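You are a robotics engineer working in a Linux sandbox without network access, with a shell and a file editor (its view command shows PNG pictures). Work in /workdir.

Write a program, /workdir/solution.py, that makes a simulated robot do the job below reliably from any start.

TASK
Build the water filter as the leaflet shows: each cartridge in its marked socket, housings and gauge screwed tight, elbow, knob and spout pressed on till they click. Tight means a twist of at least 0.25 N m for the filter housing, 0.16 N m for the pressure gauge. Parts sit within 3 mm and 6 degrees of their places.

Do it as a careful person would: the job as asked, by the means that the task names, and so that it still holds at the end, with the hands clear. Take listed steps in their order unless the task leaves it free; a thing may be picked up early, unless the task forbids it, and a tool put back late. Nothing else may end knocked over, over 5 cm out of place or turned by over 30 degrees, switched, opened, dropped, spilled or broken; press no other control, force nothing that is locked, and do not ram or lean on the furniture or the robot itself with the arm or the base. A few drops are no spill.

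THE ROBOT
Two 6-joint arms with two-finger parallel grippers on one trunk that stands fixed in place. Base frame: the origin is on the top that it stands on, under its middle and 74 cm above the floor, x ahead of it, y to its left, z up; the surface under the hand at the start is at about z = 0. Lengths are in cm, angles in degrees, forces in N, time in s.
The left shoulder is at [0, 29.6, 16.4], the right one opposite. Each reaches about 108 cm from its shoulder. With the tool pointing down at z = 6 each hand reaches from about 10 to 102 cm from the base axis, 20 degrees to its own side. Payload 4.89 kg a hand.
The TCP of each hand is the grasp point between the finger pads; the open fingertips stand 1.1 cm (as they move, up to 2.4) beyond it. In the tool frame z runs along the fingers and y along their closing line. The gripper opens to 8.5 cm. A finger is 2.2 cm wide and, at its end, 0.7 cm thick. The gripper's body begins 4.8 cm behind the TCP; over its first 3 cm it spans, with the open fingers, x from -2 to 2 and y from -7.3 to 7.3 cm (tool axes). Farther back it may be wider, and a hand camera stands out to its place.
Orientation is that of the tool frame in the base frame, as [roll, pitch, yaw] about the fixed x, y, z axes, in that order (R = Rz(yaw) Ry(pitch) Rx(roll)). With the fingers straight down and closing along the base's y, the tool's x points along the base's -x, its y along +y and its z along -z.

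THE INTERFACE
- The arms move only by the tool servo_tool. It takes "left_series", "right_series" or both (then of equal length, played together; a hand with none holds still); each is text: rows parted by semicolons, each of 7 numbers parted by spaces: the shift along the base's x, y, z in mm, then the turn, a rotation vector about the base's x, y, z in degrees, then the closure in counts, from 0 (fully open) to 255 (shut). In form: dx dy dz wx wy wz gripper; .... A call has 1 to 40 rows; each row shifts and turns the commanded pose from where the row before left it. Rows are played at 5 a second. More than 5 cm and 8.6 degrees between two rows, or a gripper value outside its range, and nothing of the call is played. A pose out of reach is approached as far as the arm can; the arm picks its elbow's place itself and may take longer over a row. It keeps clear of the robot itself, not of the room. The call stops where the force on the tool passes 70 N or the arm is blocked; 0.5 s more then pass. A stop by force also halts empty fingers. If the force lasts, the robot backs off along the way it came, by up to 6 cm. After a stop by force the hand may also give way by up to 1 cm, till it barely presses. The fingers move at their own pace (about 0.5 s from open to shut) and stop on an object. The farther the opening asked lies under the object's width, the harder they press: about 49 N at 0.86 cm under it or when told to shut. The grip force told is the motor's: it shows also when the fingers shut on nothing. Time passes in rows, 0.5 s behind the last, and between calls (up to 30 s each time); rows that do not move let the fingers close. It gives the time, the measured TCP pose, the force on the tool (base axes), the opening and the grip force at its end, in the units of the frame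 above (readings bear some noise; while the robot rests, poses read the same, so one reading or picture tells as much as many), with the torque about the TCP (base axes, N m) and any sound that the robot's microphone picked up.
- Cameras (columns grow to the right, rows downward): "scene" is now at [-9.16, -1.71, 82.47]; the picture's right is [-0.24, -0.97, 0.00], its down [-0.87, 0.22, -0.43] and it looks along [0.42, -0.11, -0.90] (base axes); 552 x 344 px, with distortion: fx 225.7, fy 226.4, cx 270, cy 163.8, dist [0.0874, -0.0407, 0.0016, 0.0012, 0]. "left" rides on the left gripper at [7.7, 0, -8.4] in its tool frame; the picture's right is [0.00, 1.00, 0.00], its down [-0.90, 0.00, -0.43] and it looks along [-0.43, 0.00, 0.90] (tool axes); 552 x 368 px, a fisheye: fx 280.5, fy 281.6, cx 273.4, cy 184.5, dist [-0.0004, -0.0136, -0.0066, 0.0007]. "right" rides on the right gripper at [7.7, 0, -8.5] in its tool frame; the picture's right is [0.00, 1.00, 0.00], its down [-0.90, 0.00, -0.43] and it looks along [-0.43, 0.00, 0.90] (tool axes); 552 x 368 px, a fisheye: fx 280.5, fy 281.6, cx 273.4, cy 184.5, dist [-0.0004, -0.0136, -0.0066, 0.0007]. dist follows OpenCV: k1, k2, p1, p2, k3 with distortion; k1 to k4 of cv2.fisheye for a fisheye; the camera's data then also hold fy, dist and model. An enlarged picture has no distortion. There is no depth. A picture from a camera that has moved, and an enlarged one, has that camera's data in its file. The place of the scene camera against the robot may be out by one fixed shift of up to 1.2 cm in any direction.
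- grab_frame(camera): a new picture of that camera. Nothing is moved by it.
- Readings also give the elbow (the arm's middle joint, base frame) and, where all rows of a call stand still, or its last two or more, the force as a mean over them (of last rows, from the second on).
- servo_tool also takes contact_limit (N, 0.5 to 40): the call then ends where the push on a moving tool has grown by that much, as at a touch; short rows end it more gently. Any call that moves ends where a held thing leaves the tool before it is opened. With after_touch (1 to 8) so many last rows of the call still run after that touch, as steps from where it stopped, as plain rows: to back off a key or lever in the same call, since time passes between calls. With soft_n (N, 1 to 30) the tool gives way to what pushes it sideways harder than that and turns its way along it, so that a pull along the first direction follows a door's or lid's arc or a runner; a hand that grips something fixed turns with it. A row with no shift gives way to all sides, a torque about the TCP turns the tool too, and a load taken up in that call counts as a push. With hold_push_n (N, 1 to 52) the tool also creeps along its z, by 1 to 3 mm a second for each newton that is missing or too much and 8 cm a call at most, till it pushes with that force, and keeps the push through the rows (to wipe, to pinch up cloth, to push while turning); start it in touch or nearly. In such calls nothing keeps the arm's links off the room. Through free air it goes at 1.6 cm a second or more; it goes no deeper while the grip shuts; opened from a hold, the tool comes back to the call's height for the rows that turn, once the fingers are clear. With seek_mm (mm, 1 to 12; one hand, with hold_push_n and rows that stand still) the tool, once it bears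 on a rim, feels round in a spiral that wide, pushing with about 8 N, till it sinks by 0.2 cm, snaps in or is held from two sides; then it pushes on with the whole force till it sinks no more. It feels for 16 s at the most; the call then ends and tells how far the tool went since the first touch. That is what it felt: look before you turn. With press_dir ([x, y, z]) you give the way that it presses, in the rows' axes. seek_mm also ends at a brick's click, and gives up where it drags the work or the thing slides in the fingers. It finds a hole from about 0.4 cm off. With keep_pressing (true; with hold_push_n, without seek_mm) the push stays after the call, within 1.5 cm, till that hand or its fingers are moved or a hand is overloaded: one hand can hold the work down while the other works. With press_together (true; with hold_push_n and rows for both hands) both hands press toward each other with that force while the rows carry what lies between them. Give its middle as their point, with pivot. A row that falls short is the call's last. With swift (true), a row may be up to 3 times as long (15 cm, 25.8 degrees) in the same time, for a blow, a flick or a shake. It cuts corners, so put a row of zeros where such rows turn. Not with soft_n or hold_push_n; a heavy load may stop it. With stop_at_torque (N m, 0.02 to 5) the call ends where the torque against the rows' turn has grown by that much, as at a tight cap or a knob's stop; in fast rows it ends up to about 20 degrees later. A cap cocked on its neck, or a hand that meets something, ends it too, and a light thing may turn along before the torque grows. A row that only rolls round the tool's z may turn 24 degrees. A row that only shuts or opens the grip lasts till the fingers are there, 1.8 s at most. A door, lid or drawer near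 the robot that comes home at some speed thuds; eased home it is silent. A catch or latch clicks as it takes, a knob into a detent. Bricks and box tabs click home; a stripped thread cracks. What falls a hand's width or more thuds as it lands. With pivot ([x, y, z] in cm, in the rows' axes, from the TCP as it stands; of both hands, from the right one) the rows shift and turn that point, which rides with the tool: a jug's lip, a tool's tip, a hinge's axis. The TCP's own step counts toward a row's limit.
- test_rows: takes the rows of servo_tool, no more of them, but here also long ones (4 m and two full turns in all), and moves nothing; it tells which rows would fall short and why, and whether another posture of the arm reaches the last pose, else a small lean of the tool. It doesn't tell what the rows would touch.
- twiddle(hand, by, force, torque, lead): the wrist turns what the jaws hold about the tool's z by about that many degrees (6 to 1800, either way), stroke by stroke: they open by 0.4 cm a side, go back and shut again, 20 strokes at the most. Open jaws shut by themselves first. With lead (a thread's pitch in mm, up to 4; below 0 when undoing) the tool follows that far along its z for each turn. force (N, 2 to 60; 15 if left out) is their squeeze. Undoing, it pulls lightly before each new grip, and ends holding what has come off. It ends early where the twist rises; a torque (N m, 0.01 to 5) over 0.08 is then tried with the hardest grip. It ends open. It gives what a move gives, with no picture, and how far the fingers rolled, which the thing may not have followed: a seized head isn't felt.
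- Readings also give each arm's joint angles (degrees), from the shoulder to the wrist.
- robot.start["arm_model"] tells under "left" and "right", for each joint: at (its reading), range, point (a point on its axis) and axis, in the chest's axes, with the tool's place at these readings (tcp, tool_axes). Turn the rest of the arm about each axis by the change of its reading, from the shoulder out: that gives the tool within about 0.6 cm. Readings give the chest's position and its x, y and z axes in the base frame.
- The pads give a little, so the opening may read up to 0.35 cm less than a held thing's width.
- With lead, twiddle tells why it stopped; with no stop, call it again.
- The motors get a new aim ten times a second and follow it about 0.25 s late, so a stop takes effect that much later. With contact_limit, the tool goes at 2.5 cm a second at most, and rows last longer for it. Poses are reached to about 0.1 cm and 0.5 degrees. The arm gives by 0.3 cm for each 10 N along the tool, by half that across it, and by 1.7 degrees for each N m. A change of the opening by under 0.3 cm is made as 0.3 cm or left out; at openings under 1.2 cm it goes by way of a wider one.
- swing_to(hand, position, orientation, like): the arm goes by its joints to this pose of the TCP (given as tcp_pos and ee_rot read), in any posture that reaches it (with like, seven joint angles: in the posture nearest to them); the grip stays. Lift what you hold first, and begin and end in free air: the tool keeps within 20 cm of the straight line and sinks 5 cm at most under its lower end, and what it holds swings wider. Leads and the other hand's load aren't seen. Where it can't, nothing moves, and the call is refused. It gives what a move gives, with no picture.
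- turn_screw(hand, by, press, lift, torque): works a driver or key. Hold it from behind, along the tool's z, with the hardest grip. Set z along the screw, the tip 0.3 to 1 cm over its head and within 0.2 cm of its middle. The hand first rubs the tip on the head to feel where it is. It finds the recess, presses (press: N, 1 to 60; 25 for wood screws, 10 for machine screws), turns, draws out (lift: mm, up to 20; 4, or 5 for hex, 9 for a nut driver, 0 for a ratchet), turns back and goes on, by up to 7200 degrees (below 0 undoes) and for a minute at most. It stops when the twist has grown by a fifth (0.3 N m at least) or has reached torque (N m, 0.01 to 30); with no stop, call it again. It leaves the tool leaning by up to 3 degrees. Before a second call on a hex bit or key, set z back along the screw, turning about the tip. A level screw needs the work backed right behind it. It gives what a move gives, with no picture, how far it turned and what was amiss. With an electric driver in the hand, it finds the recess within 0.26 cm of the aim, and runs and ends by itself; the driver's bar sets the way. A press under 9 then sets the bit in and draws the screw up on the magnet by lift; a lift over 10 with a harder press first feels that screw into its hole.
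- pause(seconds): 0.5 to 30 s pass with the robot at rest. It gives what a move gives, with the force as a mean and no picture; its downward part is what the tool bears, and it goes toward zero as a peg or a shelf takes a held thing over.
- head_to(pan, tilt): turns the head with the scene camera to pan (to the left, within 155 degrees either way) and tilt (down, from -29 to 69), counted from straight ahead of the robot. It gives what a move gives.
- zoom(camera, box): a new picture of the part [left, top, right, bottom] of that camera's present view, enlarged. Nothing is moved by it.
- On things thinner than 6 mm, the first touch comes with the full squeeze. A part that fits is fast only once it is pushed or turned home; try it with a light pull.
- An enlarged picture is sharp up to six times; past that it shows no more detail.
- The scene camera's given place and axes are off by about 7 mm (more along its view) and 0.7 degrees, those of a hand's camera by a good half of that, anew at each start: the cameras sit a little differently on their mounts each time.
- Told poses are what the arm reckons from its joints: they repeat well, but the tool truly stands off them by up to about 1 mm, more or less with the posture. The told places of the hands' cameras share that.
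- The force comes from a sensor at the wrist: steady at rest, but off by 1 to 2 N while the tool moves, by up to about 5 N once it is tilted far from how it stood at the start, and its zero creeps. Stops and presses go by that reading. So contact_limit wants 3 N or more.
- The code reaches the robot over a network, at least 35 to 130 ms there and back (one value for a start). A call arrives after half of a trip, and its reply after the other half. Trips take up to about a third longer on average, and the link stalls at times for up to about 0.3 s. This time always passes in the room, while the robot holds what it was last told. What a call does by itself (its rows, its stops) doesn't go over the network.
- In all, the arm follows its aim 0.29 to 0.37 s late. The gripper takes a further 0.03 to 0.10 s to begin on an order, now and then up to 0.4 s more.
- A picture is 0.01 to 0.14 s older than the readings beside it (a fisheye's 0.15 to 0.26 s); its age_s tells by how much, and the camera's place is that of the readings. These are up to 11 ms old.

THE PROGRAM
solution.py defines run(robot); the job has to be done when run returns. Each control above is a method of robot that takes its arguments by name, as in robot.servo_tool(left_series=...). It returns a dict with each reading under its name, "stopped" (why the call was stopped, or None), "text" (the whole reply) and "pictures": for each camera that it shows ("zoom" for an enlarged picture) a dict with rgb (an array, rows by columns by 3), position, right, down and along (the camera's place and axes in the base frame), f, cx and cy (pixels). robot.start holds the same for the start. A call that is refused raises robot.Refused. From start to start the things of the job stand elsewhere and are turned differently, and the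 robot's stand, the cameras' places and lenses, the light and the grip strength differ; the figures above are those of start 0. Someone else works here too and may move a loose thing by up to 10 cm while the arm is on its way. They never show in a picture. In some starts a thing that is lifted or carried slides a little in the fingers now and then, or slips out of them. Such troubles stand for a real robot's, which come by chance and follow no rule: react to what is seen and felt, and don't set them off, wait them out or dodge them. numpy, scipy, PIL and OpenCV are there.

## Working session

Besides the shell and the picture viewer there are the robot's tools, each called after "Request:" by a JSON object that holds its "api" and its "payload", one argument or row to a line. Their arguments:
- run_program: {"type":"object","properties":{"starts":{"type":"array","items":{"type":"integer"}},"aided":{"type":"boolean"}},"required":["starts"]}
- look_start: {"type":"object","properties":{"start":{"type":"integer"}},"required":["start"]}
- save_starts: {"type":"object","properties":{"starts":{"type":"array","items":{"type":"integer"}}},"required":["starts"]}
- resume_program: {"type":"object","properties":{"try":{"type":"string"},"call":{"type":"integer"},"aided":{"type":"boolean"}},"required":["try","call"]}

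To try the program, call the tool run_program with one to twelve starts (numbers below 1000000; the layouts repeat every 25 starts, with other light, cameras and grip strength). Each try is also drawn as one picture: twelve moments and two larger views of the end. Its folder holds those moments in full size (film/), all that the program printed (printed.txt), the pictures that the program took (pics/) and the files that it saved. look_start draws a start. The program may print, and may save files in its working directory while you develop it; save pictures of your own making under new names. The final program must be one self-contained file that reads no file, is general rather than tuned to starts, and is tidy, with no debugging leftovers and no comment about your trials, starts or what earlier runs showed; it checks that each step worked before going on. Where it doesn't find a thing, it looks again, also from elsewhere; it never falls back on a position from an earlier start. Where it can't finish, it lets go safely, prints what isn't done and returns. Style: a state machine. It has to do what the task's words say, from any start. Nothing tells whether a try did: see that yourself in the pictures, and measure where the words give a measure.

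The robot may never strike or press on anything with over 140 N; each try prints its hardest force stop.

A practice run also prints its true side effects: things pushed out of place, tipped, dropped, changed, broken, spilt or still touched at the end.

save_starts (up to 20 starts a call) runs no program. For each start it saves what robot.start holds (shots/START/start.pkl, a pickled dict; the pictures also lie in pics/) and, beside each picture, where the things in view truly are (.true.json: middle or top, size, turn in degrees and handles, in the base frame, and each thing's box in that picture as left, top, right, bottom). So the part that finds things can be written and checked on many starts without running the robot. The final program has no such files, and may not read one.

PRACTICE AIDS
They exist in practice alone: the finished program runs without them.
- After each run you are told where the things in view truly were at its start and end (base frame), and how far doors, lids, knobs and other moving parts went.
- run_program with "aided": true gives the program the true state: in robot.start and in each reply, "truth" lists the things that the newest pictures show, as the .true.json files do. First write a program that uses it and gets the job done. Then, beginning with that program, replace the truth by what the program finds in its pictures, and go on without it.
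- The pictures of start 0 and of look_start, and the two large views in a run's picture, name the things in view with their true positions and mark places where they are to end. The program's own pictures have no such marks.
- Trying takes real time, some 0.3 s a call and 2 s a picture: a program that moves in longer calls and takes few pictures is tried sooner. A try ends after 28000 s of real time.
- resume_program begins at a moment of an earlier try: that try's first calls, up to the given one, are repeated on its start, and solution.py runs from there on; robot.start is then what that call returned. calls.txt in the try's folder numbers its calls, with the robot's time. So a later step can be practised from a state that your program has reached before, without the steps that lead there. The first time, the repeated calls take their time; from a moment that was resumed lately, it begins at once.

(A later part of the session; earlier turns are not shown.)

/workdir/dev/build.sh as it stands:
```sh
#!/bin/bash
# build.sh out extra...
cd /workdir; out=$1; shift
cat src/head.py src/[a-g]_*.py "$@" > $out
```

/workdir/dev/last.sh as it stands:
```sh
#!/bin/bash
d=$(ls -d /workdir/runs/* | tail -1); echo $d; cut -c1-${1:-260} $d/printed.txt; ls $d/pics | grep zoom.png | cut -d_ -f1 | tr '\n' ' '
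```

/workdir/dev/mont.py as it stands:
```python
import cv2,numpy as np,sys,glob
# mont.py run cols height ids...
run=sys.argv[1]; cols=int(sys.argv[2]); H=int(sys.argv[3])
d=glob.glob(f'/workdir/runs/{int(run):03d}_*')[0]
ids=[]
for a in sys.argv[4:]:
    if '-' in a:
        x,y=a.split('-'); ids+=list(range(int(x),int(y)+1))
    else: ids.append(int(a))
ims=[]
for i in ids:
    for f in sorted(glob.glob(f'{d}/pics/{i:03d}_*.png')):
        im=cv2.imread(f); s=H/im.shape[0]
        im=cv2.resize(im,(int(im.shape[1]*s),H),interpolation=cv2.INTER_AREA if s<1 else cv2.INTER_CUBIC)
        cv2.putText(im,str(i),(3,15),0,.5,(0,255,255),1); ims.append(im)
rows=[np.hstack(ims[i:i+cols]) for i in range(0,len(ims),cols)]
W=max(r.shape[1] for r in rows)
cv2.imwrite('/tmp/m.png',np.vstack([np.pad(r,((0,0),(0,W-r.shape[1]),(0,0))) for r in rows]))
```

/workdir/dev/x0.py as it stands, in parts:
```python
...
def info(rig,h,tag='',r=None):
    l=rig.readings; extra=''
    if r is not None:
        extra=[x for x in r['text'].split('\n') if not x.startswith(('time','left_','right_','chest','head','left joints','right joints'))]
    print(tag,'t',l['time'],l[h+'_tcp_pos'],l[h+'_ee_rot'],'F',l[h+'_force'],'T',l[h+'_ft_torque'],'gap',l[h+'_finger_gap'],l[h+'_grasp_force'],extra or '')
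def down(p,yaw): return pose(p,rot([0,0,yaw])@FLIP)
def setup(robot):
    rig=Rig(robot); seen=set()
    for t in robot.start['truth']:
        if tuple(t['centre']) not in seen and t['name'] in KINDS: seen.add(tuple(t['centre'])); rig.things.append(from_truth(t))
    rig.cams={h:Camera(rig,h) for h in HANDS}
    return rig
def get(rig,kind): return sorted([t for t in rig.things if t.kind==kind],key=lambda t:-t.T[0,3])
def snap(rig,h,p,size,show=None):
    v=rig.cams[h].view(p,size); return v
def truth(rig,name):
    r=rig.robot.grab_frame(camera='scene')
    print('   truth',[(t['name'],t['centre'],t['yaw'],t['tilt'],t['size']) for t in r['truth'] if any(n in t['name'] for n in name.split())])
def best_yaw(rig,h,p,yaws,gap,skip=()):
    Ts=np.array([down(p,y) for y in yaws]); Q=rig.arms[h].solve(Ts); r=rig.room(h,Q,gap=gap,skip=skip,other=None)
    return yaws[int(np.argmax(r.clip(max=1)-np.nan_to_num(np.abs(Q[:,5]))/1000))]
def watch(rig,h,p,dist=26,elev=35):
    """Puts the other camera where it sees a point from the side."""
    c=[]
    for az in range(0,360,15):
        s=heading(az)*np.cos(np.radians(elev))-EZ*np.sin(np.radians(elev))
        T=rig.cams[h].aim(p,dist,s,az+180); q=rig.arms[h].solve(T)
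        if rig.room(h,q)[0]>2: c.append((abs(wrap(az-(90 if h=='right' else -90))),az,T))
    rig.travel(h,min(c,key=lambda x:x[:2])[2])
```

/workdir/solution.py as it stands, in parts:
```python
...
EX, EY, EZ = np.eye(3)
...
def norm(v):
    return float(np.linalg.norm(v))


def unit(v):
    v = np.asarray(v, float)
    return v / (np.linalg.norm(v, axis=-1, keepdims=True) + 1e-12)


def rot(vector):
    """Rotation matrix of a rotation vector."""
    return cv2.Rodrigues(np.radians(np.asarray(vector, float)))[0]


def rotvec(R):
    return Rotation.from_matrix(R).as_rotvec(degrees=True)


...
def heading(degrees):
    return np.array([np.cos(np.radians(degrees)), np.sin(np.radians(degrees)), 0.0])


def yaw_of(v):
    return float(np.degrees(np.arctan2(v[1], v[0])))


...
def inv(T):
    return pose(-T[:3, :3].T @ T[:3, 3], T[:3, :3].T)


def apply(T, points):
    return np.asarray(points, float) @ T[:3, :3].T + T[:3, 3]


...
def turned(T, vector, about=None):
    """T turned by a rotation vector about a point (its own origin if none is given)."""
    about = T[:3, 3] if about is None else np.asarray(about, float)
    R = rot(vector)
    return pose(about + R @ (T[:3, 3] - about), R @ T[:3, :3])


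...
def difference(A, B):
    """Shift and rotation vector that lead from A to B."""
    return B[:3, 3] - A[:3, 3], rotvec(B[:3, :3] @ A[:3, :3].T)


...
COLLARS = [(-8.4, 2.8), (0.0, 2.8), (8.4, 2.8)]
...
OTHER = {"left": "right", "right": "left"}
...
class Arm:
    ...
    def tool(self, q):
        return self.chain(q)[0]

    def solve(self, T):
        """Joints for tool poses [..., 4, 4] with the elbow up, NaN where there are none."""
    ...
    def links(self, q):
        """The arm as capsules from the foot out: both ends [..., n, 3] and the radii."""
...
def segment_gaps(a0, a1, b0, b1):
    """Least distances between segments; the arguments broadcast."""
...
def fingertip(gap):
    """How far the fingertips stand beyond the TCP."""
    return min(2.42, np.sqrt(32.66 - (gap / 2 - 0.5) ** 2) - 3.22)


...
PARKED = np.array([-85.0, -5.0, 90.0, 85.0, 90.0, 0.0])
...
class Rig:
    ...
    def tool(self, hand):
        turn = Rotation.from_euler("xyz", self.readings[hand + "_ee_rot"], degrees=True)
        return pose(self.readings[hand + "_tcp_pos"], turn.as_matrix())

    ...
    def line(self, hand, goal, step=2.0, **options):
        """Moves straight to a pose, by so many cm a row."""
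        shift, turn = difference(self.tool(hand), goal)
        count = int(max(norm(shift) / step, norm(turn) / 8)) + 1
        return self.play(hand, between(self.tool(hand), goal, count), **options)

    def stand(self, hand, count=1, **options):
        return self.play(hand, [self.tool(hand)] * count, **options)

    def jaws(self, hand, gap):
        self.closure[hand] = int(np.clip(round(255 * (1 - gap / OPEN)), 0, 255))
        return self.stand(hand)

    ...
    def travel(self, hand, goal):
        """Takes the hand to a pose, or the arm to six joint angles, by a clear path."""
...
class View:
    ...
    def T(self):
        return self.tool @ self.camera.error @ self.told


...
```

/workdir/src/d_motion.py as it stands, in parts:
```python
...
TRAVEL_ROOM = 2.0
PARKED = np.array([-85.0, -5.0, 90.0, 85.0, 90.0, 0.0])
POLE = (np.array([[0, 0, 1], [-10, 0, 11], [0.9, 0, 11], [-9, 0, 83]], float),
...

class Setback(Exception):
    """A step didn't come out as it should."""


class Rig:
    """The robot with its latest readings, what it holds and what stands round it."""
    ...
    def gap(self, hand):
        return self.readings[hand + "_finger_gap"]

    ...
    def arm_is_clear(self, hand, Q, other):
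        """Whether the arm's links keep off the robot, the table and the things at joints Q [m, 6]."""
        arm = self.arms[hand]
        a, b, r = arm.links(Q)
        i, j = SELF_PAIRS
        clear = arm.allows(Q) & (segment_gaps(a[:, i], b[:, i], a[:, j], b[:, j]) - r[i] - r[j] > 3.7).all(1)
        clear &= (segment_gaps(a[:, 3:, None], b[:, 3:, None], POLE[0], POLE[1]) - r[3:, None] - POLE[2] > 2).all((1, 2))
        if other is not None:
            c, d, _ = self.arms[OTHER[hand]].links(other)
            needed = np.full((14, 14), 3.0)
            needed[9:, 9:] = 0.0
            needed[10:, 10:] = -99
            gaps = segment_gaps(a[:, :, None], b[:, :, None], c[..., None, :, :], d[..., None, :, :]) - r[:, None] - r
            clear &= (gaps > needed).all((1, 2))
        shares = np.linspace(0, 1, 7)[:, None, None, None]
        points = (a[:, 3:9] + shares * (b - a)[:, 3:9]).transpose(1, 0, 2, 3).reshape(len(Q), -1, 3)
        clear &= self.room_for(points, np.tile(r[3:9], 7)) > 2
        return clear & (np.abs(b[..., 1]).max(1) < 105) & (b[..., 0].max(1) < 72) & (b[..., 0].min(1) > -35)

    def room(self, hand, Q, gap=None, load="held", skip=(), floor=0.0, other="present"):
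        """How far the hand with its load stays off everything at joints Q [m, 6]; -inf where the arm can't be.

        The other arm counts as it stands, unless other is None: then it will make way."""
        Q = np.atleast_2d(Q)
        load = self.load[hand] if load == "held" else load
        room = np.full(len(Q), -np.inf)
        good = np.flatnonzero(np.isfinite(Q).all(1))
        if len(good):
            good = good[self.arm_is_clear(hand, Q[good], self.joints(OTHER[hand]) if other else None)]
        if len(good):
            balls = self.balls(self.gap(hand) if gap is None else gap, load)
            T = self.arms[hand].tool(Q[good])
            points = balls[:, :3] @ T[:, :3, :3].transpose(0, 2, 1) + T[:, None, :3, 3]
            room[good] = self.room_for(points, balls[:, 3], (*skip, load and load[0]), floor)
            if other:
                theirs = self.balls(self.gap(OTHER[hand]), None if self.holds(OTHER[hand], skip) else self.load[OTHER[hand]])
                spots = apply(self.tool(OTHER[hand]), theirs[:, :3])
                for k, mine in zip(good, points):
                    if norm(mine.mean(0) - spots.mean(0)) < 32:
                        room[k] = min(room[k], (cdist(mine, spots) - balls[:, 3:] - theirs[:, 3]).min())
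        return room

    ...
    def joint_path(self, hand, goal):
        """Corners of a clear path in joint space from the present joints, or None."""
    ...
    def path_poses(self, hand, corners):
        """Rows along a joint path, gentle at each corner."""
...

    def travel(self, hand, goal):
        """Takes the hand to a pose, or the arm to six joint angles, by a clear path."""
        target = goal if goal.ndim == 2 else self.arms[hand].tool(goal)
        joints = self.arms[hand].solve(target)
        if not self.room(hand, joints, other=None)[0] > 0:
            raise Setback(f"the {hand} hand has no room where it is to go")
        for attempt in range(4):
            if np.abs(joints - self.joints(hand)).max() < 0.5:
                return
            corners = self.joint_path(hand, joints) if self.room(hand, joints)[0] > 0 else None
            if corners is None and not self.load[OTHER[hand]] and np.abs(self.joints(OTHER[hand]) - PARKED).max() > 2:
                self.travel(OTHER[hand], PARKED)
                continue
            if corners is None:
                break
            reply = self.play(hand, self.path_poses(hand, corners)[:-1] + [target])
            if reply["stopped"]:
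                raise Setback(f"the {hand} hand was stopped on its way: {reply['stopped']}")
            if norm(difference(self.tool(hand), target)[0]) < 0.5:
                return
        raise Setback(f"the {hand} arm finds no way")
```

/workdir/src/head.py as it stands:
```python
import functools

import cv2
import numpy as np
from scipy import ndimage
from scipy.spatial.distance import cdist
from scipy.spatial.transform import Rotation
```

View /tmp/m.png

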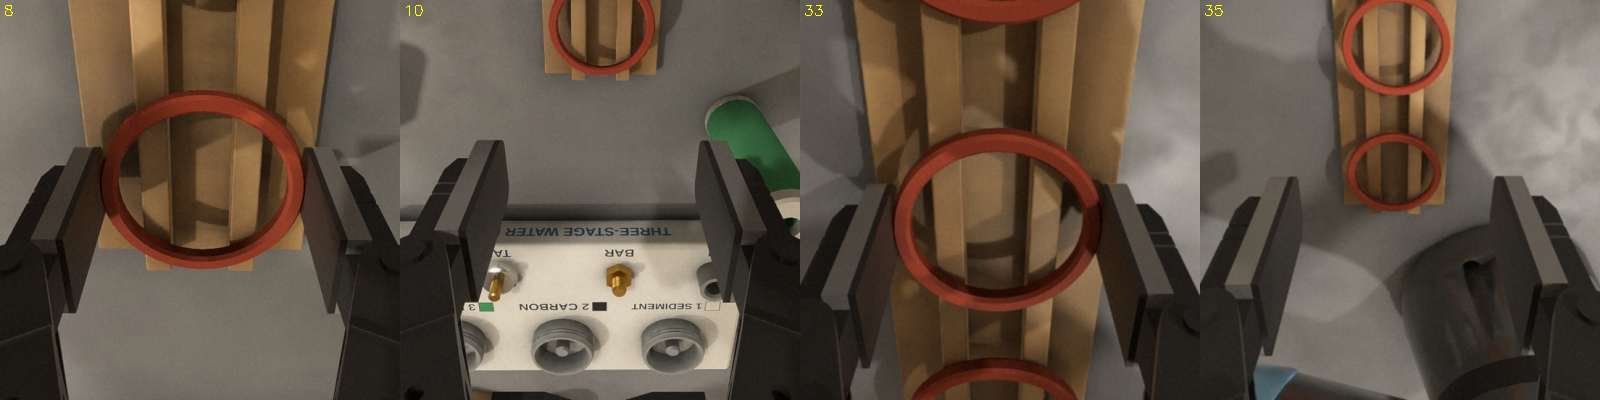

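```bash
cd /workdir; python3 - <<'E'
s=open('dev/x0.py').read()
s=s.replace("""    print('   truth',[(t['name'],t['centre'],t['yaw'],t['tilt'],t['size']) for t in r['truth'] if any(n in t['name'] for n in name.split())])""",
"""    out=[t for t in r['truth'] if any(n in t['name'] for n in name.split()) and (near is None or norm((np.array(t['centre'])-near)[:2])<rad)]
    print('   truth',[(t['name'].split()[-1],t['centre'],t['yaw'],t['tilt'],t['foot_top_z']) for t in out]); return out""").replace("def truth(rig,name):\n    r=rig.robot.grab_frame(camera='scene')","def truth(rig,name,near=None,cam='scene',rad=5):\n    r=rig.robot.grab_frame(camera=cam)")
s=s.replace("""    rig.travel(h,min(c,key=lambda x:x[:2])[2])""","""    if c: rig.travel(h,min(c,key=lambda x:x[:2])[2])
    elif elev<70: watch(rig,h,p,dist+4,elev+8)""")
s=s.replace("extra=[x for x in r['text'].split('\\n') if not x.startswith(('time','left_','right_','chest','head','left joints','right joints'))]","extra=[x[:230] for x in r['text'].split('\\n') if not x.startswith(('time:','left_','right_','chest','head pan','left joints','right joints'))]")
open('dev/x0.py','w').write(s)
E
cat > dev/x1.py <<'E'
def run(robot):
    rig=setup(robot); L,R='left','right'; base=get(rig,'base')[0]; by=yaw_of(base.T[:3,0])
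    rig.travel(L,PARKED); h=R
    G=get(rig,'gasket'); ry=yaw_of(G[0].T[:3,0])
    p=G[0].T[:3,3].copy(); z=fingertip(5.2)-.3; y=best_yaw(rig,h,p+[0,0,z],[ry,ry+180],7)
    rig.travel(h,down(p+[0,0,14],y))
    for sq in (.7,1.0,1.5):
        rig.jaws(h,7.2); rig.line(h,down(p+[0,0,z],y),step=1)
        r=rig.jaws(h,5.9-sq); info(rig,h,'grip %.1f'%sq,r)
        rig.line(h,down(p+[0,0,z+.7],y),step=.3); snap(rig,h,p,10); truth(rig,'gasket',p,h); rig.line(h,down(p+[0,0,z],y),step=.3)
    rig.jaws(h,7.2); rig.line(h,down(p+[0,0,14],y))
    for k,(g,depth,tilt) in enumerate(zip(G[::-1],(.25,.35,.35),(0,0,8))):
        p=g.T[:3,3].copy(); y=best_yaw(rig,h,p+[0,0,3],[ry,ry+180],3); s=heading(y+90)*2.6
        z=.5-depth+2.42
        rig.travel(h,down(p+s+[0,0,14],y)); rig.jaws(h,2.0); rig.line(h,down(p+s+[0,0,z],y),step=1)
        r=rig.jaws(h,0); info(rig,h,'pinch',r); snap(rig,h,p,10)
        rig.load[h]=(g,inv(rig.tool(h))@g.T)
        rig.line(h,down(p+s+[0,0,15],y)); info(rig,h,'lifted'); snap(rig,h,g.centre,10); t=truth(rig,'gasket',p,h)
        off=rot([0,0,-y])@(np.array(t[0]['centre'])-rig.tool(h)[:3,3]); print('off',off.round(2)); off[2]=0
        c=apply(base.T,[*COLLARS[k],0]); y=best_yaw(rig,h,c+[0,0,15],[by+90,by-90,by,by+180],1); s=-rot([0,0,y])@off
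        at=lambda zz: turned(down(c+s+[0,0,z+zz],y),np.cross(EZ,-unit(s))*tilt,about=c+s+[0,0,zz])
        rig.travel(h,at(12)); watch(rig,L,c+[0,0,4],dist=30); rig.line(h,at(5.3)); snap(rig,L,c+[0,0,4],12)
        r=rig.line(h,at(4.0),step=.1,contact_limit=3); info(rig,h,'down',r); snap(rig,L,c+[0,0,4],12); snap(rig,h,c+[0,0,4],10)
        r=rig.jaws(h,1.6); rig.load[h]=None; info(rig,h,'open',r); snap(rig,L,c+[0,0,4],12)
        rig.line(h,at(12)); snap(rig,h,c+[0,0,4],10); truth(rig,'gasket',c,h); rig.travel(L,PARKED)
E
dev/build.sh solution.py dev/x0.py dev/x1.py
```

```text
(no output)
```

Request:
{"api": "run_program", "payload": {
  "starts": [9],
  "aided": true
}}

```text
start 9: the program crashed; ended at 37 s after 25 calls; force stops 0; side effects: none; picture: runs/015_start9/film.png
truly, at the start (base frame, cm): filter base middle [28.0, -6.0, 2.7], turned -160.0 degrees; rubber gasket middle [17.9, 32.2, 1.8], turned -71.0 degrees; sediment cartridge middle [33.3, 44.3, 5.0], turned -23.0 degrees; rubber gasket middle [20.6, 24.1, 1.8], turned -71.0 degrees; carbon cartridge middle [34.8, 22.4, 5.0], turned -93.0 degrees; rubber gasket middle [23.4, 16.1, 1.8], turned -71.0 degrees; mineral cartridge middle [33.8, 12.3, 5.0], turned -156.0 degrees; mesh strainer middle [18.1, -49.5, 1.3], turned 85.0 degrees; filter housing middle [39.4, -26.9, 2.9], turned 89.0 degrees; filter housing middle [56.1, -33.2, 2.9], turned 171.0 degrees; filter housing middle [55.8, -47.6, 2.9], turned -92.0 degrees; inlet elbow middle [40.8, -42.7, 0.9], turned -55.0 degrees; pressure gauge middle [32.0, -22.9, 1.5], turned 11.0 degrees; tap knob middle [48.6, -46.4, 1.4], turned -62.0 degrees; swan-neck spout middle [38.2, -37.6, 0.7], turned 91.0 degrees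; water filter leaflet middle [64.7, 4.5, 13.3], turned -71.0 degrees
truly, at the end (base frame, cm): filter base middle [28.0, -6.0, 2.7], turned -160.0 degrees; rubber gasket middle [18.2, 32.4, 1.8], turned -71.0 degrees; sediment cartridge middle [33.3, 44.3, 5.0], turned -23.0 degrees; rubber gasket middle [20.9, 24.3, 1.8], turned -71.0 degrees; carbon cartridge middle [34.8, 22.4, 5.0], turned -93.0 degrees; rubber gasket middle [23.3, 16.0, 1.8], turned -71.0 degrees; mineral cartridge middle [33.8, 12.3, 5.0], turned -156.0 degrees; filter housing middle [39.4, -26.9, 2.9], turned 89.0 degrees; filter housing middle [56.1, -33.2, 2.9], turned 171.0 degrees; filter housing middle [55.8, -47.6, 2.9], turned -92.0 degrees; inlet elbow middle [40.8, -42.7, 0.9], turned -55.0 degrees; pressure gauge middle [32.0, -22.9, 1.5], turned 11.0 degrees; tap knob middle [48.6, -46.4, 1.4], turned -62.0 degrees; swan-neck spout middle [38.2, -37.6, 0.7], turned 91.0 degrees; gasket rest middle [20.9, 24.3, 0.8], turned -71.0 degrees; leaf sieve middle [32.5, 105.5, 2.0], turned -90.0 degrees
grip 0.7 t 15.7 [23.39, 16.07, 3.26] [-179.7, -0.1, -71.1] F [-0.3, 0.2, 0.3] T [-0.03, -0.04, 0.02] gap 5.24 0.2 
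   truth [('gasket', [23.3, 16.0, 1.8], -71.0, 0, [1.5, 2.0])]
grip 1.0 t 22.8 [23.34, 16.18, 2.77] [-179.9, 0.0, -71.4] F [-1.4, -1.0, 8.1] T [0.01, 0.06, 0.02] gap 4.96 2.4 
   truth [('gasket', [23.4, 16.0, 1.8], -71.0, 0, [1.5, 2.0])]
grip 1.5 t 28.6 [23.42, 16.15, 3.26] [179.7, 0.1, -70.9] F [-0.3, 0.0, 0.2] T [0.02, -0.03, 0.03] gap 4.49 0.9 
   truth [('gasket', [23.4, 16.0, 1.8], -71.0, 0, [1.5, 2.0])]
Traceback (most recent call last):
  File "solution.py", line 814, in run
    rig.travel(h,down(p+s+[0,0,14],y)); rig.jaws(h,2.0); rig.line(h,down(p+s+[0,0,z],y),step=1)
    ~~~~~~~~~~^^^^^^^^^^^^^^^^^^^^^^^^
  File "solution.py", line 710, in travel
    raise Setback(f"the {hand} arm finds no way")
<run_path>.Setback: the right arm finds no way
```

```bash
cd /workdir; dev/last.sh 200 | awk 'NR<14 || /^[0-9][0-9][0-9] /'
```

```text
/workdir/runs/015_start9
grip 0.7 t 15.7 [23.39, 16.07, 3.26] [-179.7, -0.1, -71.1] F [-0.3, 0.2, 0.3] T [-0.03, -0.04, 0.02] gap 5.24 0.2 
   truth [('gasket', [23.3, 16.0, 1.8], -71.0, 0, [1.5, 2.0])]
grip 1.0 t 22.8 [23.34, 16.18, 2.77] [-179.9, 0.0, -71.4] F [-1.4, -1.0, 8.1] T [0.01, 0.06, 0.02] gap 4.96 2.4 
   truth [('gasket', [23.4, 16.0, 1.8], -71.0, 0, [1.5, 2.0])]
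grip 1.5 t 28.6 [23.42, 16.15, 3.26] [179.7, 0.1, -70.9] F [-0.3, 0.0, 0.2] T [0.02, -0.03, 0.03] gap 4.49 0.9 
   truth [('gasket', [23.4, 16.0, 1.8], -71.0, 0, [1.5, 2.0])]
Traceback (most recent call last):
  File "solution.py", line 814, in run
010 018 026 
```

```bash
cd /workdir; grep -E 'leaflet' /tmp/tab.txt | python3 -c "
import sys,re,numpy as np
for l in sys.stdin:
    v=[float(x) for x in re.findall(r'-?[\d.]+',l)]; a=np.radians(v[6]+90); n=np.array([np.cos(a),np.sin(a)])
    print('(%d, back %.0f, side %.0f)'%(v[6]+90, n@v[:2]+9.65, n@[v[1],-v[0]]),end=' ')
"; grep -E '^== ' /tmp/tab.txt | cut -c1-70 | sed -n '1p;15p;18p;21p'; cat > dev/x1.py <<'E'
def run(robot):
    rig=setup(robot); h='right'
    for pan,tilt in ((100,35),(-100,35),(155,35),(-155,35),(45,30),(-45,30)):
        robot.head_to(pan=pan,tilt=tilt); robot.grab_frame(camera='scene')
    rig.travel(h,down([40,-20,20],0))
    def go(d,step):
        g=down(np.array([40,-20,20])+d,0); r=rig.line(h,g,step=step); print('line',d,step,(rig.tool(h)[:3,3]-g[:3,3]).round(2),rotvec(rig.tool(h)[:3,:3]@g[:3,:3].T).round(1),r['time'])
    def st():
        a=rig.tool(h); r=rig.stand(h); print('   stand',(rig.tool(h)[:3,3]-a[:3,3]).round(2),r['time'])
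    for k in range(3):
        go([0,0,.7],.3); go([0,0,0],.3); st(); go([0,0,0],1); st()
    for k in range(3):
        go([0,0,12],2); st(); go([0,0,0],2); st(); go([0,0,0],2);  go([0,0,0],2)
E
dev/build.sh solution.py dev/x0.py dev/x1.py
```

```text
(1, back 77, side -21) (-8, back 73, side 28) (10, back 71, side -16) (2, back 77, side -8) (-11, back 76, side 14) (3, back 73, side 3) (0, back 67, side 9) (0, back 74, side 1) (19, back 72, side -17) (1, back 74, side -16) (6, back 70, side -20) (0, back 76, side -15) (-8, back 78, side -5) (4, back 69, side -13) (0, back 75, side 1) (-11, back 72, side 11) (-10, back 74, side 19) (7, back 71, side -16) (3, back 77, side 6) (9, back 76, side -14) (1, back 77, side -8) (6, back 75, side -7) (0, back 77, side -3) (0, back 70, side 19) == 0 [55.96, 3.19, 30.74] [32.37, -75.96, 24.9] [-14.0, 64.2] [-0.01, 
== 14 [47.46, -2.34, 28.79] [28.79, -76.47, 33.41] [-35.7, 67.2] [-0.0
== 17 [53.02, 42.99, 30.91] [47.36, -3.87, 29.53] [24.1, 64.6] [0.0, 0
== 20 [55.73, 6.38, 31.06] [65.28, -28.23, 27.18] [-23.6, 58.5] [0.0, 
```

Request:
{"api": "run_program", "payload": {
  "starts": [14],
  "aided": true
}}

```text
start 14: the program ran to its end; ended at 67 s after 46 calls; force stops 0; side effects: none; picture: runs/016_start14/film.png
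truly, at the start (base frame, cm): filter base middle [29.9, -17.3, 2.7], turned -90.0 degrees; rubber gasket middle [13.3, 20.6, 1.8], turned -81.0 degrees; sediment cartridge middle [25.4, 17.7, 5.0], turned 106.0 degrees; rubber gasket middle [14.6, 12.2, 1.8], turned -81.0 degrees; carbon cartridge middle [38.4, 15.6, 5.0], turned -47.0 degrees; rubber gasket middle [15.9, 3.9, 1.8], turned -81.0 degrees; mineral cartridge middle [25.7, 2.4, 5.0], turned 127.0 degrees; mesh strainer middle [28.1, -39.7, 1.3], turned -83.0 degrees; filter housing middle [36.0, -52.1, 2.9], turned -1.0 degrees; filter housing middle [43.3, -30.5, 2.9], turned -82.0 degrees; filter housing middle [27.8, -67.4, 2.9], turned 9.0 degrees; inlet elbow middle [15.8, -26.9, 0.9], turned 72.0 degrees; pressure gauge middle [2.6, -63.4, 1.5], turned -167.0 degrees; tap knob middle [-3.8, -27.6, 1.4], turned 149.0 degrees; swan-neck spout middle [46.1, -43.0, 0.7], turned 105.0 degrees; water filter leaflet middle [60.0, -8.7, 13.3], turned -86.0 degrees
truly, at the end (base frame, cm): filter base middle [29.9, -17.3, 2.7], turned -90.0 degrees; rubber gasket middle [13.3, 20.6, 1.8], turned -81.0 degrees; sediment cartridge middle [25.4, 17.7, 5.0], turned 106.0 degrees; rubber gasket middle [14.6, 12.2, 1.8], turned -81.0 degrees; carbon cartridge middle [38.4, 15.6, 5.0], turned -47.0 degrees; rubber gasket middle [15.9, 3.9, 1.8], turned -81.0 degrees; mineral cartridge middle [25.7, 2.4, 5.0], turned 127.0 degrees; mesh strainer middle [28.1, -39.7, 1.3], turned -83.0 degrees; filter housing middle [36.0, -52.1, 2.9], turned -1.0 degrees; filter housing middle [43.3, -30.5, 2.9], turned -82.0 degrees; filter housing middle [27.8, -67.4, 2.9], turned 9.0 degrees; inlet elbow middle [15.8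, -26.9, 0.9], turned 72.0 degrees; swan-neck spout middle [46.1, -43.0, 0.7], turned 105.0 degrees; water filter leaflet middle [60.0, -8.7, 13.3], turned -86.0 degrees; fittings board middle [20.0, -47.0, 1.2], turned -90.0 degrees
line [0, 0, 0.7] 0.3 [0.   0.04 0.04] [-0.  0. -0.] 27.0
line [0, 0, 0] 0.3 [ 0.02  0.01 -0.02] [-0.  0. -0.] 28.4
   stand [-0.01  0.    0.01] 29.3
line [0, 0, 0] 1 [ 0.01  0.01 -0.01] [-0.  0. -0.] 30.3
   stand [0. 0. 0.] 31.3
line [0, 0, 0.7] 0.3 [ 0.06 -0.08 -0.01] [-0.  0. -0.] 32.7
line [0, 0, 0] 0.3 [-0.05  0.07 -0.03] [-0.  0. -0.] 34.0
   stand [ 0.01 -0.02  0.01] 35.0
line [0, 0, 0] 1 [ 0.02 -0.01  0.  ] [-0.  0. -0.] 36.0
   stand [0. 0. 0.] 37.0
line [0, 0, 0.7] 0.3 [ 0.   -0.03  0.02] [-0.  0. -0.] 38.3
line [0, 0, 0] 0.3 [-0.1   0.04 -0.02] [-0.  0. -0.] 39.7
   stand [-0.01  0.    0.  ] 40.7
line [0, 0, 0] 1 [ 0.02 -0.02 -0.03] [-0.  0. -0.] 41.7
   stand [0. 0. 0.] 42.6
line [0, 0, 12] 2 [0.03 0.   0.11] [-0.  0. -0.] 44.8
   stand [ 0.01  0.   -0.03] 45.8
line [0, 0, 0] 2 [ 0.02  0.   -0.05] [-0.  0. -0.] 47.9
   stand [-0.01  0.    0.02] 48.9
line [0, 0, 0] 2 [ 0.01  0.   -0.04] [-0.  0. -0.] 49.9
line [0, 0, 0] 2 [ 0.01  0.   -0.03] [-0.  0. -0.] 50.9
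line [0, 0, 12] 2 [-0.08 -0.03  0.08] [-0.  0. -0.] 53.0
   stand [ 0.01  0.   -0.02] 54.0
line [0, 0, 0] 2 [0.04 0.   0.02] [-0.   0.1 -0. ] 56.2
   stand [-0.01 -0.01  0.02] 57.2
line [0, 0, 0] 2 [ 0.03 -0.01  0.03] [-0.  0. -0.] 58.1
line [0, 0, 0] 2 [ 0.03 -0.02 -0.08] [-0.  0. -0.] 59.1
line [0, 0, 12] 2 [-0.03 -0.02  0.09] [-0.  0. -0.] 61.3
   stand [ 0.    0.   -0.03] 62.3
line [0, 0, 0] 2 [-0.02 -0.01  0.03] [-0.  0. -0.] 64.4
   stand [-0.01  0.    0.01] 65.4
line [0, 0, 0] 2 [-0.03 -0.01  0.04] [-0.  0. -0.] 66.4
line [0, 0, 0] 2 [ 0.04  0.08 -0.07] [-0.  0. -0.] 67.4
```

```bash
cd /workdir; python3 dev/mont.py 16 3 344 1-12
```

```text
(no output)
```

View /tmp/m.png

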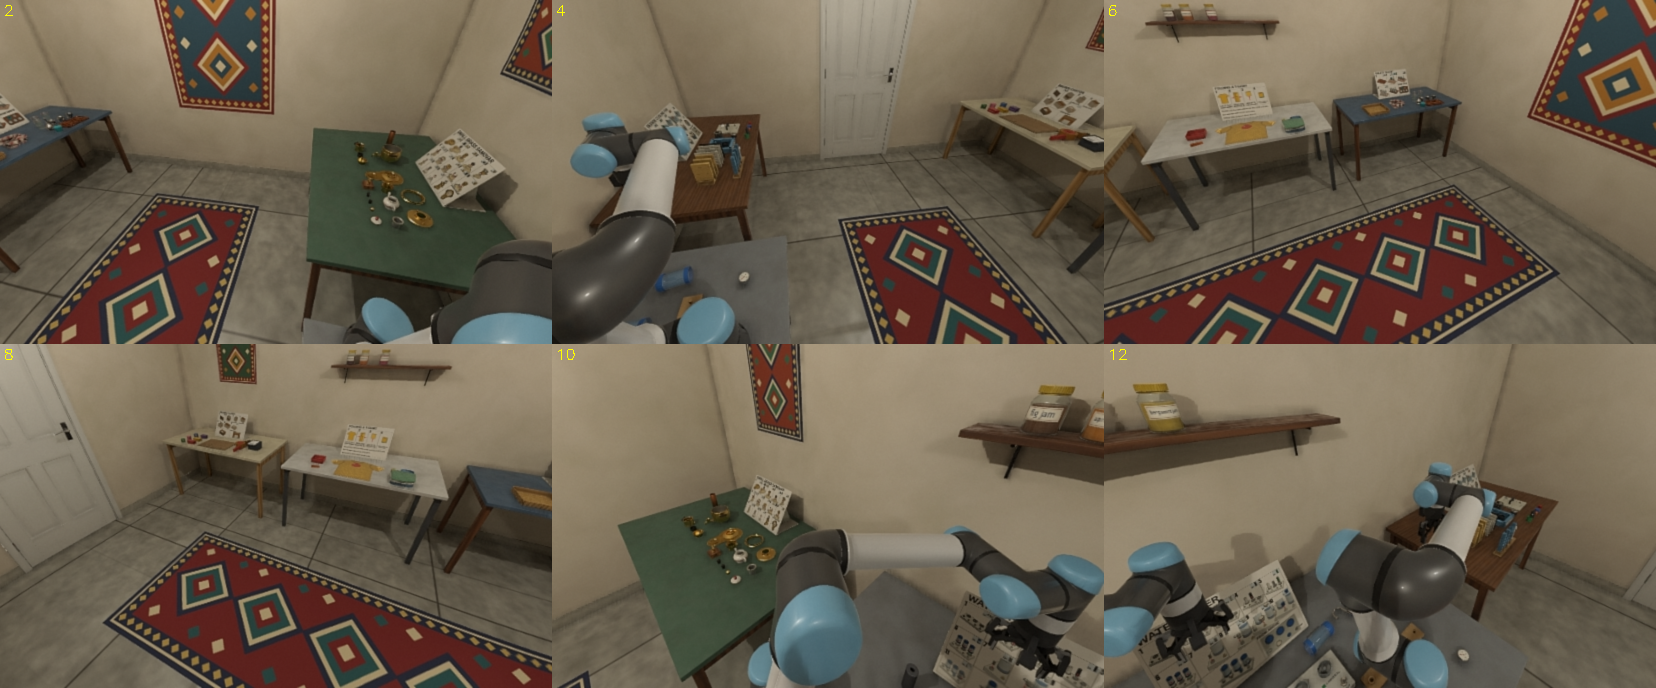

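```bash
cd /workdir
python3 - <<'E'
s=open('src/d_motion.py').read()
s=s.replace("PARKED = np.array([-85.0, -5.0, 90.0, 85.0, 90.0, 0.0])","PARKS = [np.array([swing, -5.0, 90.0, 85.0, 90.0, 0.0]) for swing in (-70, -115, -162)]")
s=s.replace("""        return clear & (np.abs(b[..., 1]).max(1) < 105) & (b[..., 0].max(1) < 72) & (b[..., 0].min(1) > -35)""",
"""        ahead = b[..., 0] + np.maximum(b[..., 2] - 52, 0)  # a wall stands ahead, with a shelf high up
        return clear & (np.abs(b[..., 1]).max(1) < 105) & (ahead.max(1) < 72) & (b[..., 0].min(1) > -60)""")
s=s.replace("""        The other arm counts as it stands, unless other is None: then it will make way.\"\"\"""","""        The other arm counts as it stands, or as parked at the joints given.\"\"\"""")
s=s.replace("floor=0.0, other=\"present\"):","floor=0.0, other=None):")
s=s.replace("self.arm_is_clear(hand, Q[good], self.joints(OTHER[hand]) if other else None)","self.arm_is_clear(hand, Q[good], self.joints(OTHER[hand]) if other is None else other)")
s=s.replace("            if other:\n","            if other is None:\n")
s=s.replace("""        if other is not None:
            c, d, _ = self.arms[OTHER[hand]].links(other)
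            needed = np.full((14, 14), 3.0)
            needed[9:, 9:] = 0.0
            needed[10:, 10:] = -99
            gaps = segment_gaps(a[:, :, None], b[:, :, None], c[..., None, :, :], d[..., None, :, :]) - r[:, None] - r
            clear &= (gaps > needed).all((1, 2))
""","""        c, d, _ = self.arms[OTHER[hand]].links(other)
        gaps = segment_gaps(a[:, :, None], b[:, :, None], c[..., None, :, :], d[..., None, :, :]) - r[:, None] - r
        clear &= (gaps > ARMS_APART).all((1, 2))
""")
s=s.replace("\n\nclass Setback","""ARMS_APART = np.full((14, 14), 3.0)
ARMS_APART[9:, 9:], ARMS_APART[10:, 10:] = 0.0, -99.0  # the grippers are kept apart by their finer model


class Setback""")
i=s.index("    def travel(")
s=s[:i]+'''    def make_way(self, hand, Q, farther=0):
        """Parks the other arm as far out as it takes for this one to stand at all the joints Q."""
        if farther or not np.isfinite(self.room(hand, Q)).all():
            if not self.load[OTHER[hand]]:
                parks = [park for park in PARKS[farther:] if np.isfinite(self.room(hand, Q, other=park)).all()]
                self.travel(OTHER[hand], (parks or PARKS[-1:])[0], polite=True)

    def travel(self, hand, goal, polite=False):
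        """Takes the hand to a pose, or the arm to six joint angles, by a clear path."""
        target = goal if goal.ndim == 2 else self.arms[hand].tool(goal)
        joints = self.arms[hand].solve(target)
        if not self.room(hand, joints, other=PARKS[-1])[0] > 0:
            raise Setback(f"the {hand} hand has no room where it is to go")
        for attempt in range(3):
            if np.abs(joints - self.joints(hand)).max() < 0.3:
                return
            if not polite:
                self.make_way(hand, joints, attempt)
            corners = self.joint_path(hand, joints) if self.room(hand, joints)[0] > 0 else None
            if corners:
                reply = self.play(hand, self.path_poses(hand, corners)[:-1] + [target])
                if reply["stopped"]:
                    raise Setback(f"the {hand} hand was stopped on its way: {reply['stopped']}")
                if norm(difference(self.tool(hand), target)[0]) < 0.5:
                    return
        raise Setback(f"the {hand} arm finds no way")
'''
open('src/d_motion.py','w').write(s)
s=open('dev/x0.py').read()
s=s.replace("other=None)","other=PARKS[-1])")
s+='''
PARKED=PARKS[0]
_play=Rig.play
def play(self,hand,poses,**o):
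    a=self.tool(hand); r=_play(self,hand,poses,**o); e=self.tool(hand)[:3,3]-poses[-1][:3,3]
    if norm(e)>.25 and not o: print('!! off',e.round(2),'from',a[:3,3].round(2),'goal',poses[-1][:3,3].round(2),len(poses)); info(self,hand,'  ',r)
    return r
Rig.play=play
import traceback
class attempt:
    def __enter__(s): pass
    def __exit__(s,t,e,tb):
        if t: print('FAIL',repr(e),[f.lineno for f in traceback.extract_tb(tb)]); return True
'''
open('dev/x0.py','w').write(s)
E
cat > dev/x1.py <<'E'
def run(robot):
    rig=setup(robot); L,R='left','right'; base=get(rig,'base')[0]; by=yaw_of(base.T[:3,0])
    rig.travel(L,PARKED); h=R
    G=get(rig,'gasket'); ry=yaw_of(G[0].T[:3,0])
    for k,(g,depth,tilt) in enumerate(zip(G,(.25,.35,.35),(0,0,8))):
      with attempt():
        p=g.T[:3,3].copy(); y=best_yaw(rig,h,p+[0,0,3],[ry,ry+180],3); s=heading(y+90)*2.6
        z=.5-depth+2.42
        rig.make_way(h,rig.arms[h].solve(down(p+s+[0,0,z],y))); rig.travel(h,down(p+s+[0,0,14],y)); rig.jaws(h,2.0); rig.line(h,down(p+s+[0,0,z],y),step=1)
        r=rig.jaws(h,0); info(rig,h,'pinch',r); snap(rig,h,p,10)
        rig.load[h]=(g,inv(rig.tool(h))@g.T)
        rig.line(h,down(p+s+[0,0,15],y)); info(rig,h,'lifted'); snap(rig,h,g.centre,10); t=truth(rig,'gasket',p,h)
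        off=rot([0,0,-y])@(np.array(t[0]['centre'])-rig.tool(h)[:3,3]); print('off',off.round(2)); off[2]=0
        c=apply(base.T,[*COLLARS[k],0]); y=best_yaw(rig,h,c+[0,0,15],[by+90,by-90,by,by+180],1); s=-rot([0,0,y])@off
        at=lambda zz: turned(down(c+s+[0,0,z+zz],y),np.cross(EZ,-unit(s))*tilt,about=c+s+[0,0,zz])
        rig.travel(h,at(12)); watch(rig,L,c+[0,0,4],dist=30); rig.line(h,at(5.3)); snap(rig,L,c+[0,0,4],12)
        r=rig.line(h,at(4.0),step=.1,contact_limit=3); info(rig,h,'down',r); snap(rig,L,c+[0,0,4],12); snap(rig,h,c+[0,0,4],10)
        r=rig.jaws(h,1.6); rig.load[h]=None; info(rig,h,'open',r); snap(rig,L,c+[0,0,4],12)
        rig.line(h,at(12)); snap(rig,h,c+[0,0,4],10); truth(rig,'gasket',c,h); rig.travel(L,PARKED)
E
dev/build.sh solution.py dev/x0.py dev/x1.py
```

```text
(no output)
```

Request:
{"api": "run_program", "payload": {
  "starts": [9],
  "aided": true
}}

```text
start 9: the program ran to its end; ended at 101 s after 54 calls; force stops 0; side effects: wf gasket2 on the floor; picture: runs/017_start9/film.png
truly, at the start (base frame, cm): filter base middle [28.0, -6.0, 2.7], turned -160.0 degrees; rubber gasket middle [17.9, 32.2, 1.8], turned -71.0 degrees; sediment cartridge middle [33.3, 44.3, 5.0], turned -23.0 degrees; rubber gasket middle [20.6, 24.1, 1.8], turned -71.0 degrees; carbon cartridge middle [34.8, 22.4, 5.0], turned -93.0 degrees; rubber gasket middle [23.4, 16.1, 1.8], turned -71.0 degrees; mineral cartridge middle [33.8, 12.3, 5.0], turned -156.0 degrees; mesh strainer middle [18.1, -49.5, 1.3], turned 85.0 degrees; filter housing middle [39.4, -26.9, 2.9], turned 89.0 degrees; filter housing middle [56.1, -33.2, 2.9], turned 171.0 degrees; filter housing middle [55.8, -47.6, 2.9], turned -92.0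 degrees; inlet elbow middle [40.8, -42.7, 0.9], turned -55.0 degrees; pressure gauge middle [32.0, -22.9, 1.5], turned 11.0 degrees; tap knob middle [48.6, -46.4, 1.4], turned -62.0 degrees; swan-neck spout middle [38.2, -37.6, 0.7], turned 91.0 degrees; water filter leaflet middle [64.7, 4.5, 13.3], turned -71.0 degrees
truly, at the end (base frame, cm): filter base middle [28.0, -6.0, 2.7], turned -160.0 degrees; rubber gasket middle [21.0, -11.4, 3.8], turned -161.0 degrees; sediment cartridge middle [33.3, 44.3, 5.0], turned -23.0 degrees; rubber gasket middle [28.9, -8.6, 4.2], turned -162.0 degrees; carbon cartridge middle [34.8, 22.4, 5.0], turned -93.0 degrees; rubber gasket middle [-33.7, -41.9, -73.7], turned 15.0 degrees; mineral cartridge middle [33.8, 12.3, 5.0], turned -156.0 degrees; filter housing middle [39.4, -26.9, 2.9], turned 89.0 degrees; filter housing middle [56.1, -33.2, 2.9], turned 171.0 degrees; filter housing middle [55.8, -47.6, 2.9], turned -92.0 degrees; inlet elbow middle [40.8, -42.7, 0.9], turned -55.0 degrees; pressure gauge middle [32.0, -22.9, 1.5], turned 11.0 degrees; tap knob middle [48.6, -46.4, 1.4], turned -62.0 degrees; swan-neck spout middle [38.2, -37.6, 0.7], turned 91.0 degrees; fittings board middle [25.0, -37.0, 1.2], turned -90.0 degrees; gasket rest middle [20.6, 24.1, 0.8], turned -71.0 degrees
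pinch t 14.7 [20.95, 15.24, 4.22] [180.0, 0.2, -71.1] F [-0.3, -0.2, 0.8] T [0.01, -0.07, 0.03] gap 0.68 53.2 
lifted t 16.9 [20.89, 15.23, 16.46] [179.8, -0.3, -71.1] F [-0.3, -0.2, -0.5] T [0.02, -0.02, 0.02] gap 0.68 54.0 
   truth [('gasket', [23.4, 16.0, 14.0], -72.0, 1, [13.7, 14.3])]
off [-0.09 -2.62 -2.46]
!! off [-0.73  1.65  0.19] from [20.89 15.23 16.46] goal [36.04 -3.26 14.67] 13
   t 20.2 [35.31, -1.61, 14.86] [180.0, 0.0, -152.7] F [-0.4, 0.6, -0.2] T [-0.08, -0.04, 0.03] gap 0.0 41.8 ['stopped in row 12 (right hand): the held thing left the tool; the commanded pose is now the measured one']
FAIL Setback('the right hand was stopped on its way: stopped in row 12 (right hand): the held thing left the tool; the commanded pose is now the measured one') [832, 711]
pinch t 33.0 [18.14, 23.22, 4.03] [179.8, 0.0, -70.7] F [-0.2, 0.2, -0.1] T [-0.04, -0.02, 0.02] gap 0.68 53.8 
lifted t 35.4 [18.11, 23.15, 16.49] [-179.7, 0.0, -71.2] F [-0.3, 0.2, -0.2] T [-0.02, -0.04, 0.0] gap 0.68 54.7 
   truth [('gasket', [20.6, 24.0, 14.3], -73.0, 1, [13.9, 14.6]), ('rest', [20.6, 24.1, 0.8], -71.0, 0, [0.0, 1.5])]
off [-0.01 -2.63 -2.19]
down t 50.6 [28.06, -6.17, 6.89] [180.0, -0.1, -160.2] F [-0.1, 0.0, 0.8] T [-0.02, -0.03, 0.03] gap 0.68 54.0 ["stopped in row 13 (right hand): the force on the tool changed by as much as was asked; the commanded pose now lies on the row's line, as far along as the tool got"]
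open t 52.0 [28.05, -6.17, 6.88] [180.0, -0.1, -160.2] F [0.0, 0.3, 0.0] T [-0.03, -0.01, 0.02] gap 1.6 0.0 
   truth [('gasket', [28.9, -8.6, 4.2], -162.0, 3, [3.7, 4.6])]
pinch t 72.6 [15.46, 31.36, 4.11] [-179.8, 0.0, -70.7] F [-0.2, 0.6, 0.0] T [-0.07, -0.03, 0.05] gap 0.68 53.9 
lifted t 74.9 [15.44, 31.35, 16.46] [179.6, -0.1, -71.2] F [0.0, -0.2, -0.4] T [0.05, 0.02, 0.04] gap 0.68 54.6 
   truth [('gasket', [17.9, 32.2, 14.1], -72.0, 0, [13.8, 14.4])]
off [ 0.   -2.6  -2.36]
down t 91.7 [20.29, -9.37, 6.96] [171.9, 0.1, -160.0] F [-0.1, 0.4, 0.7] T [-0.04, -0.01, 0.01] gap 0.68 55.0 ["stopped in row 12 (right hand): the force on the tool changed by as much as was asked; the commanded pose now lies on the row's line, as far along as the tool got"]
open t 93.2 [20.29, -9.37, 6.95] [171.9, 0.1, -160.0] F [-0.3, 0.3, 0.3] T [-0.05, -0.03, 0.01] gap 1.6 0.0 
   truth [('gasket', [21.0, -11.4, 3.8], -161.0, 11, [3.0, 4.6])]
```

```bash
cd /workdir; dev/last.sh 200 | awk 'NR<12 || /^[0-9][0-9][0-9] /'; python3 dev/mont.py 17 7 270 1-200
```

```text
/workdir/runs/017_start9
pinch t 14.7 [20.95, 15.24, 4.22] [180.0, 0.2, -71.1] F [-0.3, -0.2, 0.8] T [0.01, -0.07, 0.03] gap 0.68 53.2 
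lifted t 16.9 [20.89, 15.23, 16.46] [179.8, -0.3, -71.1] F [-0.3, -0.2, -0.5] T [0.02, -0.02, 0.02] gap 0.68 54.0 
   truth [('gasket', [23.4, 16.0, 14.0], -72.0, 1, [13.7, 14.3])]
off [-0.09 -2.62 -2.46]
!! off [-0.73  1.65  0.19] from [20.89 15.23 16.46] goal [36.04 -3.26 14.67] 13
   t 20.2 [35.31, -1.61, 14.86] [180.0, 0.0, -152.7] F [-0.4, 0.6, -0.2] T [-0.08, -0.04, 0.03] gap 0.0 41.8 ['stopped in row 12 (right hand): the held thing left the tool; the commanded pose is now t
FAIL Setback('the right hand was stopped on its way: stopped in row 12 (right hand): the held thing left the tool; the commanded pose is now the measured one') [832, 711]
pinch t 33.0 [18.14, 23.22, 4.03] [179.8, 0.0, -70.7] F [-0.2, 0.2, -0.1] T [-0.04, -0.02, 0.02] gap 0.68 53.8 
lifted t 35.4 [18.11, 23.15, 16.49] [-179.7, 0.0, -71.2] F [-0.3, 0.2, -0.2] T [-0.02, -0.04, 0.0] gap 0.68 54.7 
   truth [('gasket', [20.6, 24.0, 14.3], -73.0, 1, [13.9, 14.6]), ('rest', [20.6, 24.1, 0.8], -71.0, 0, [0.0, 1.5])]
008 010 021 023 030 032 034 036 038 049 051 058 060 061 064 066 
```

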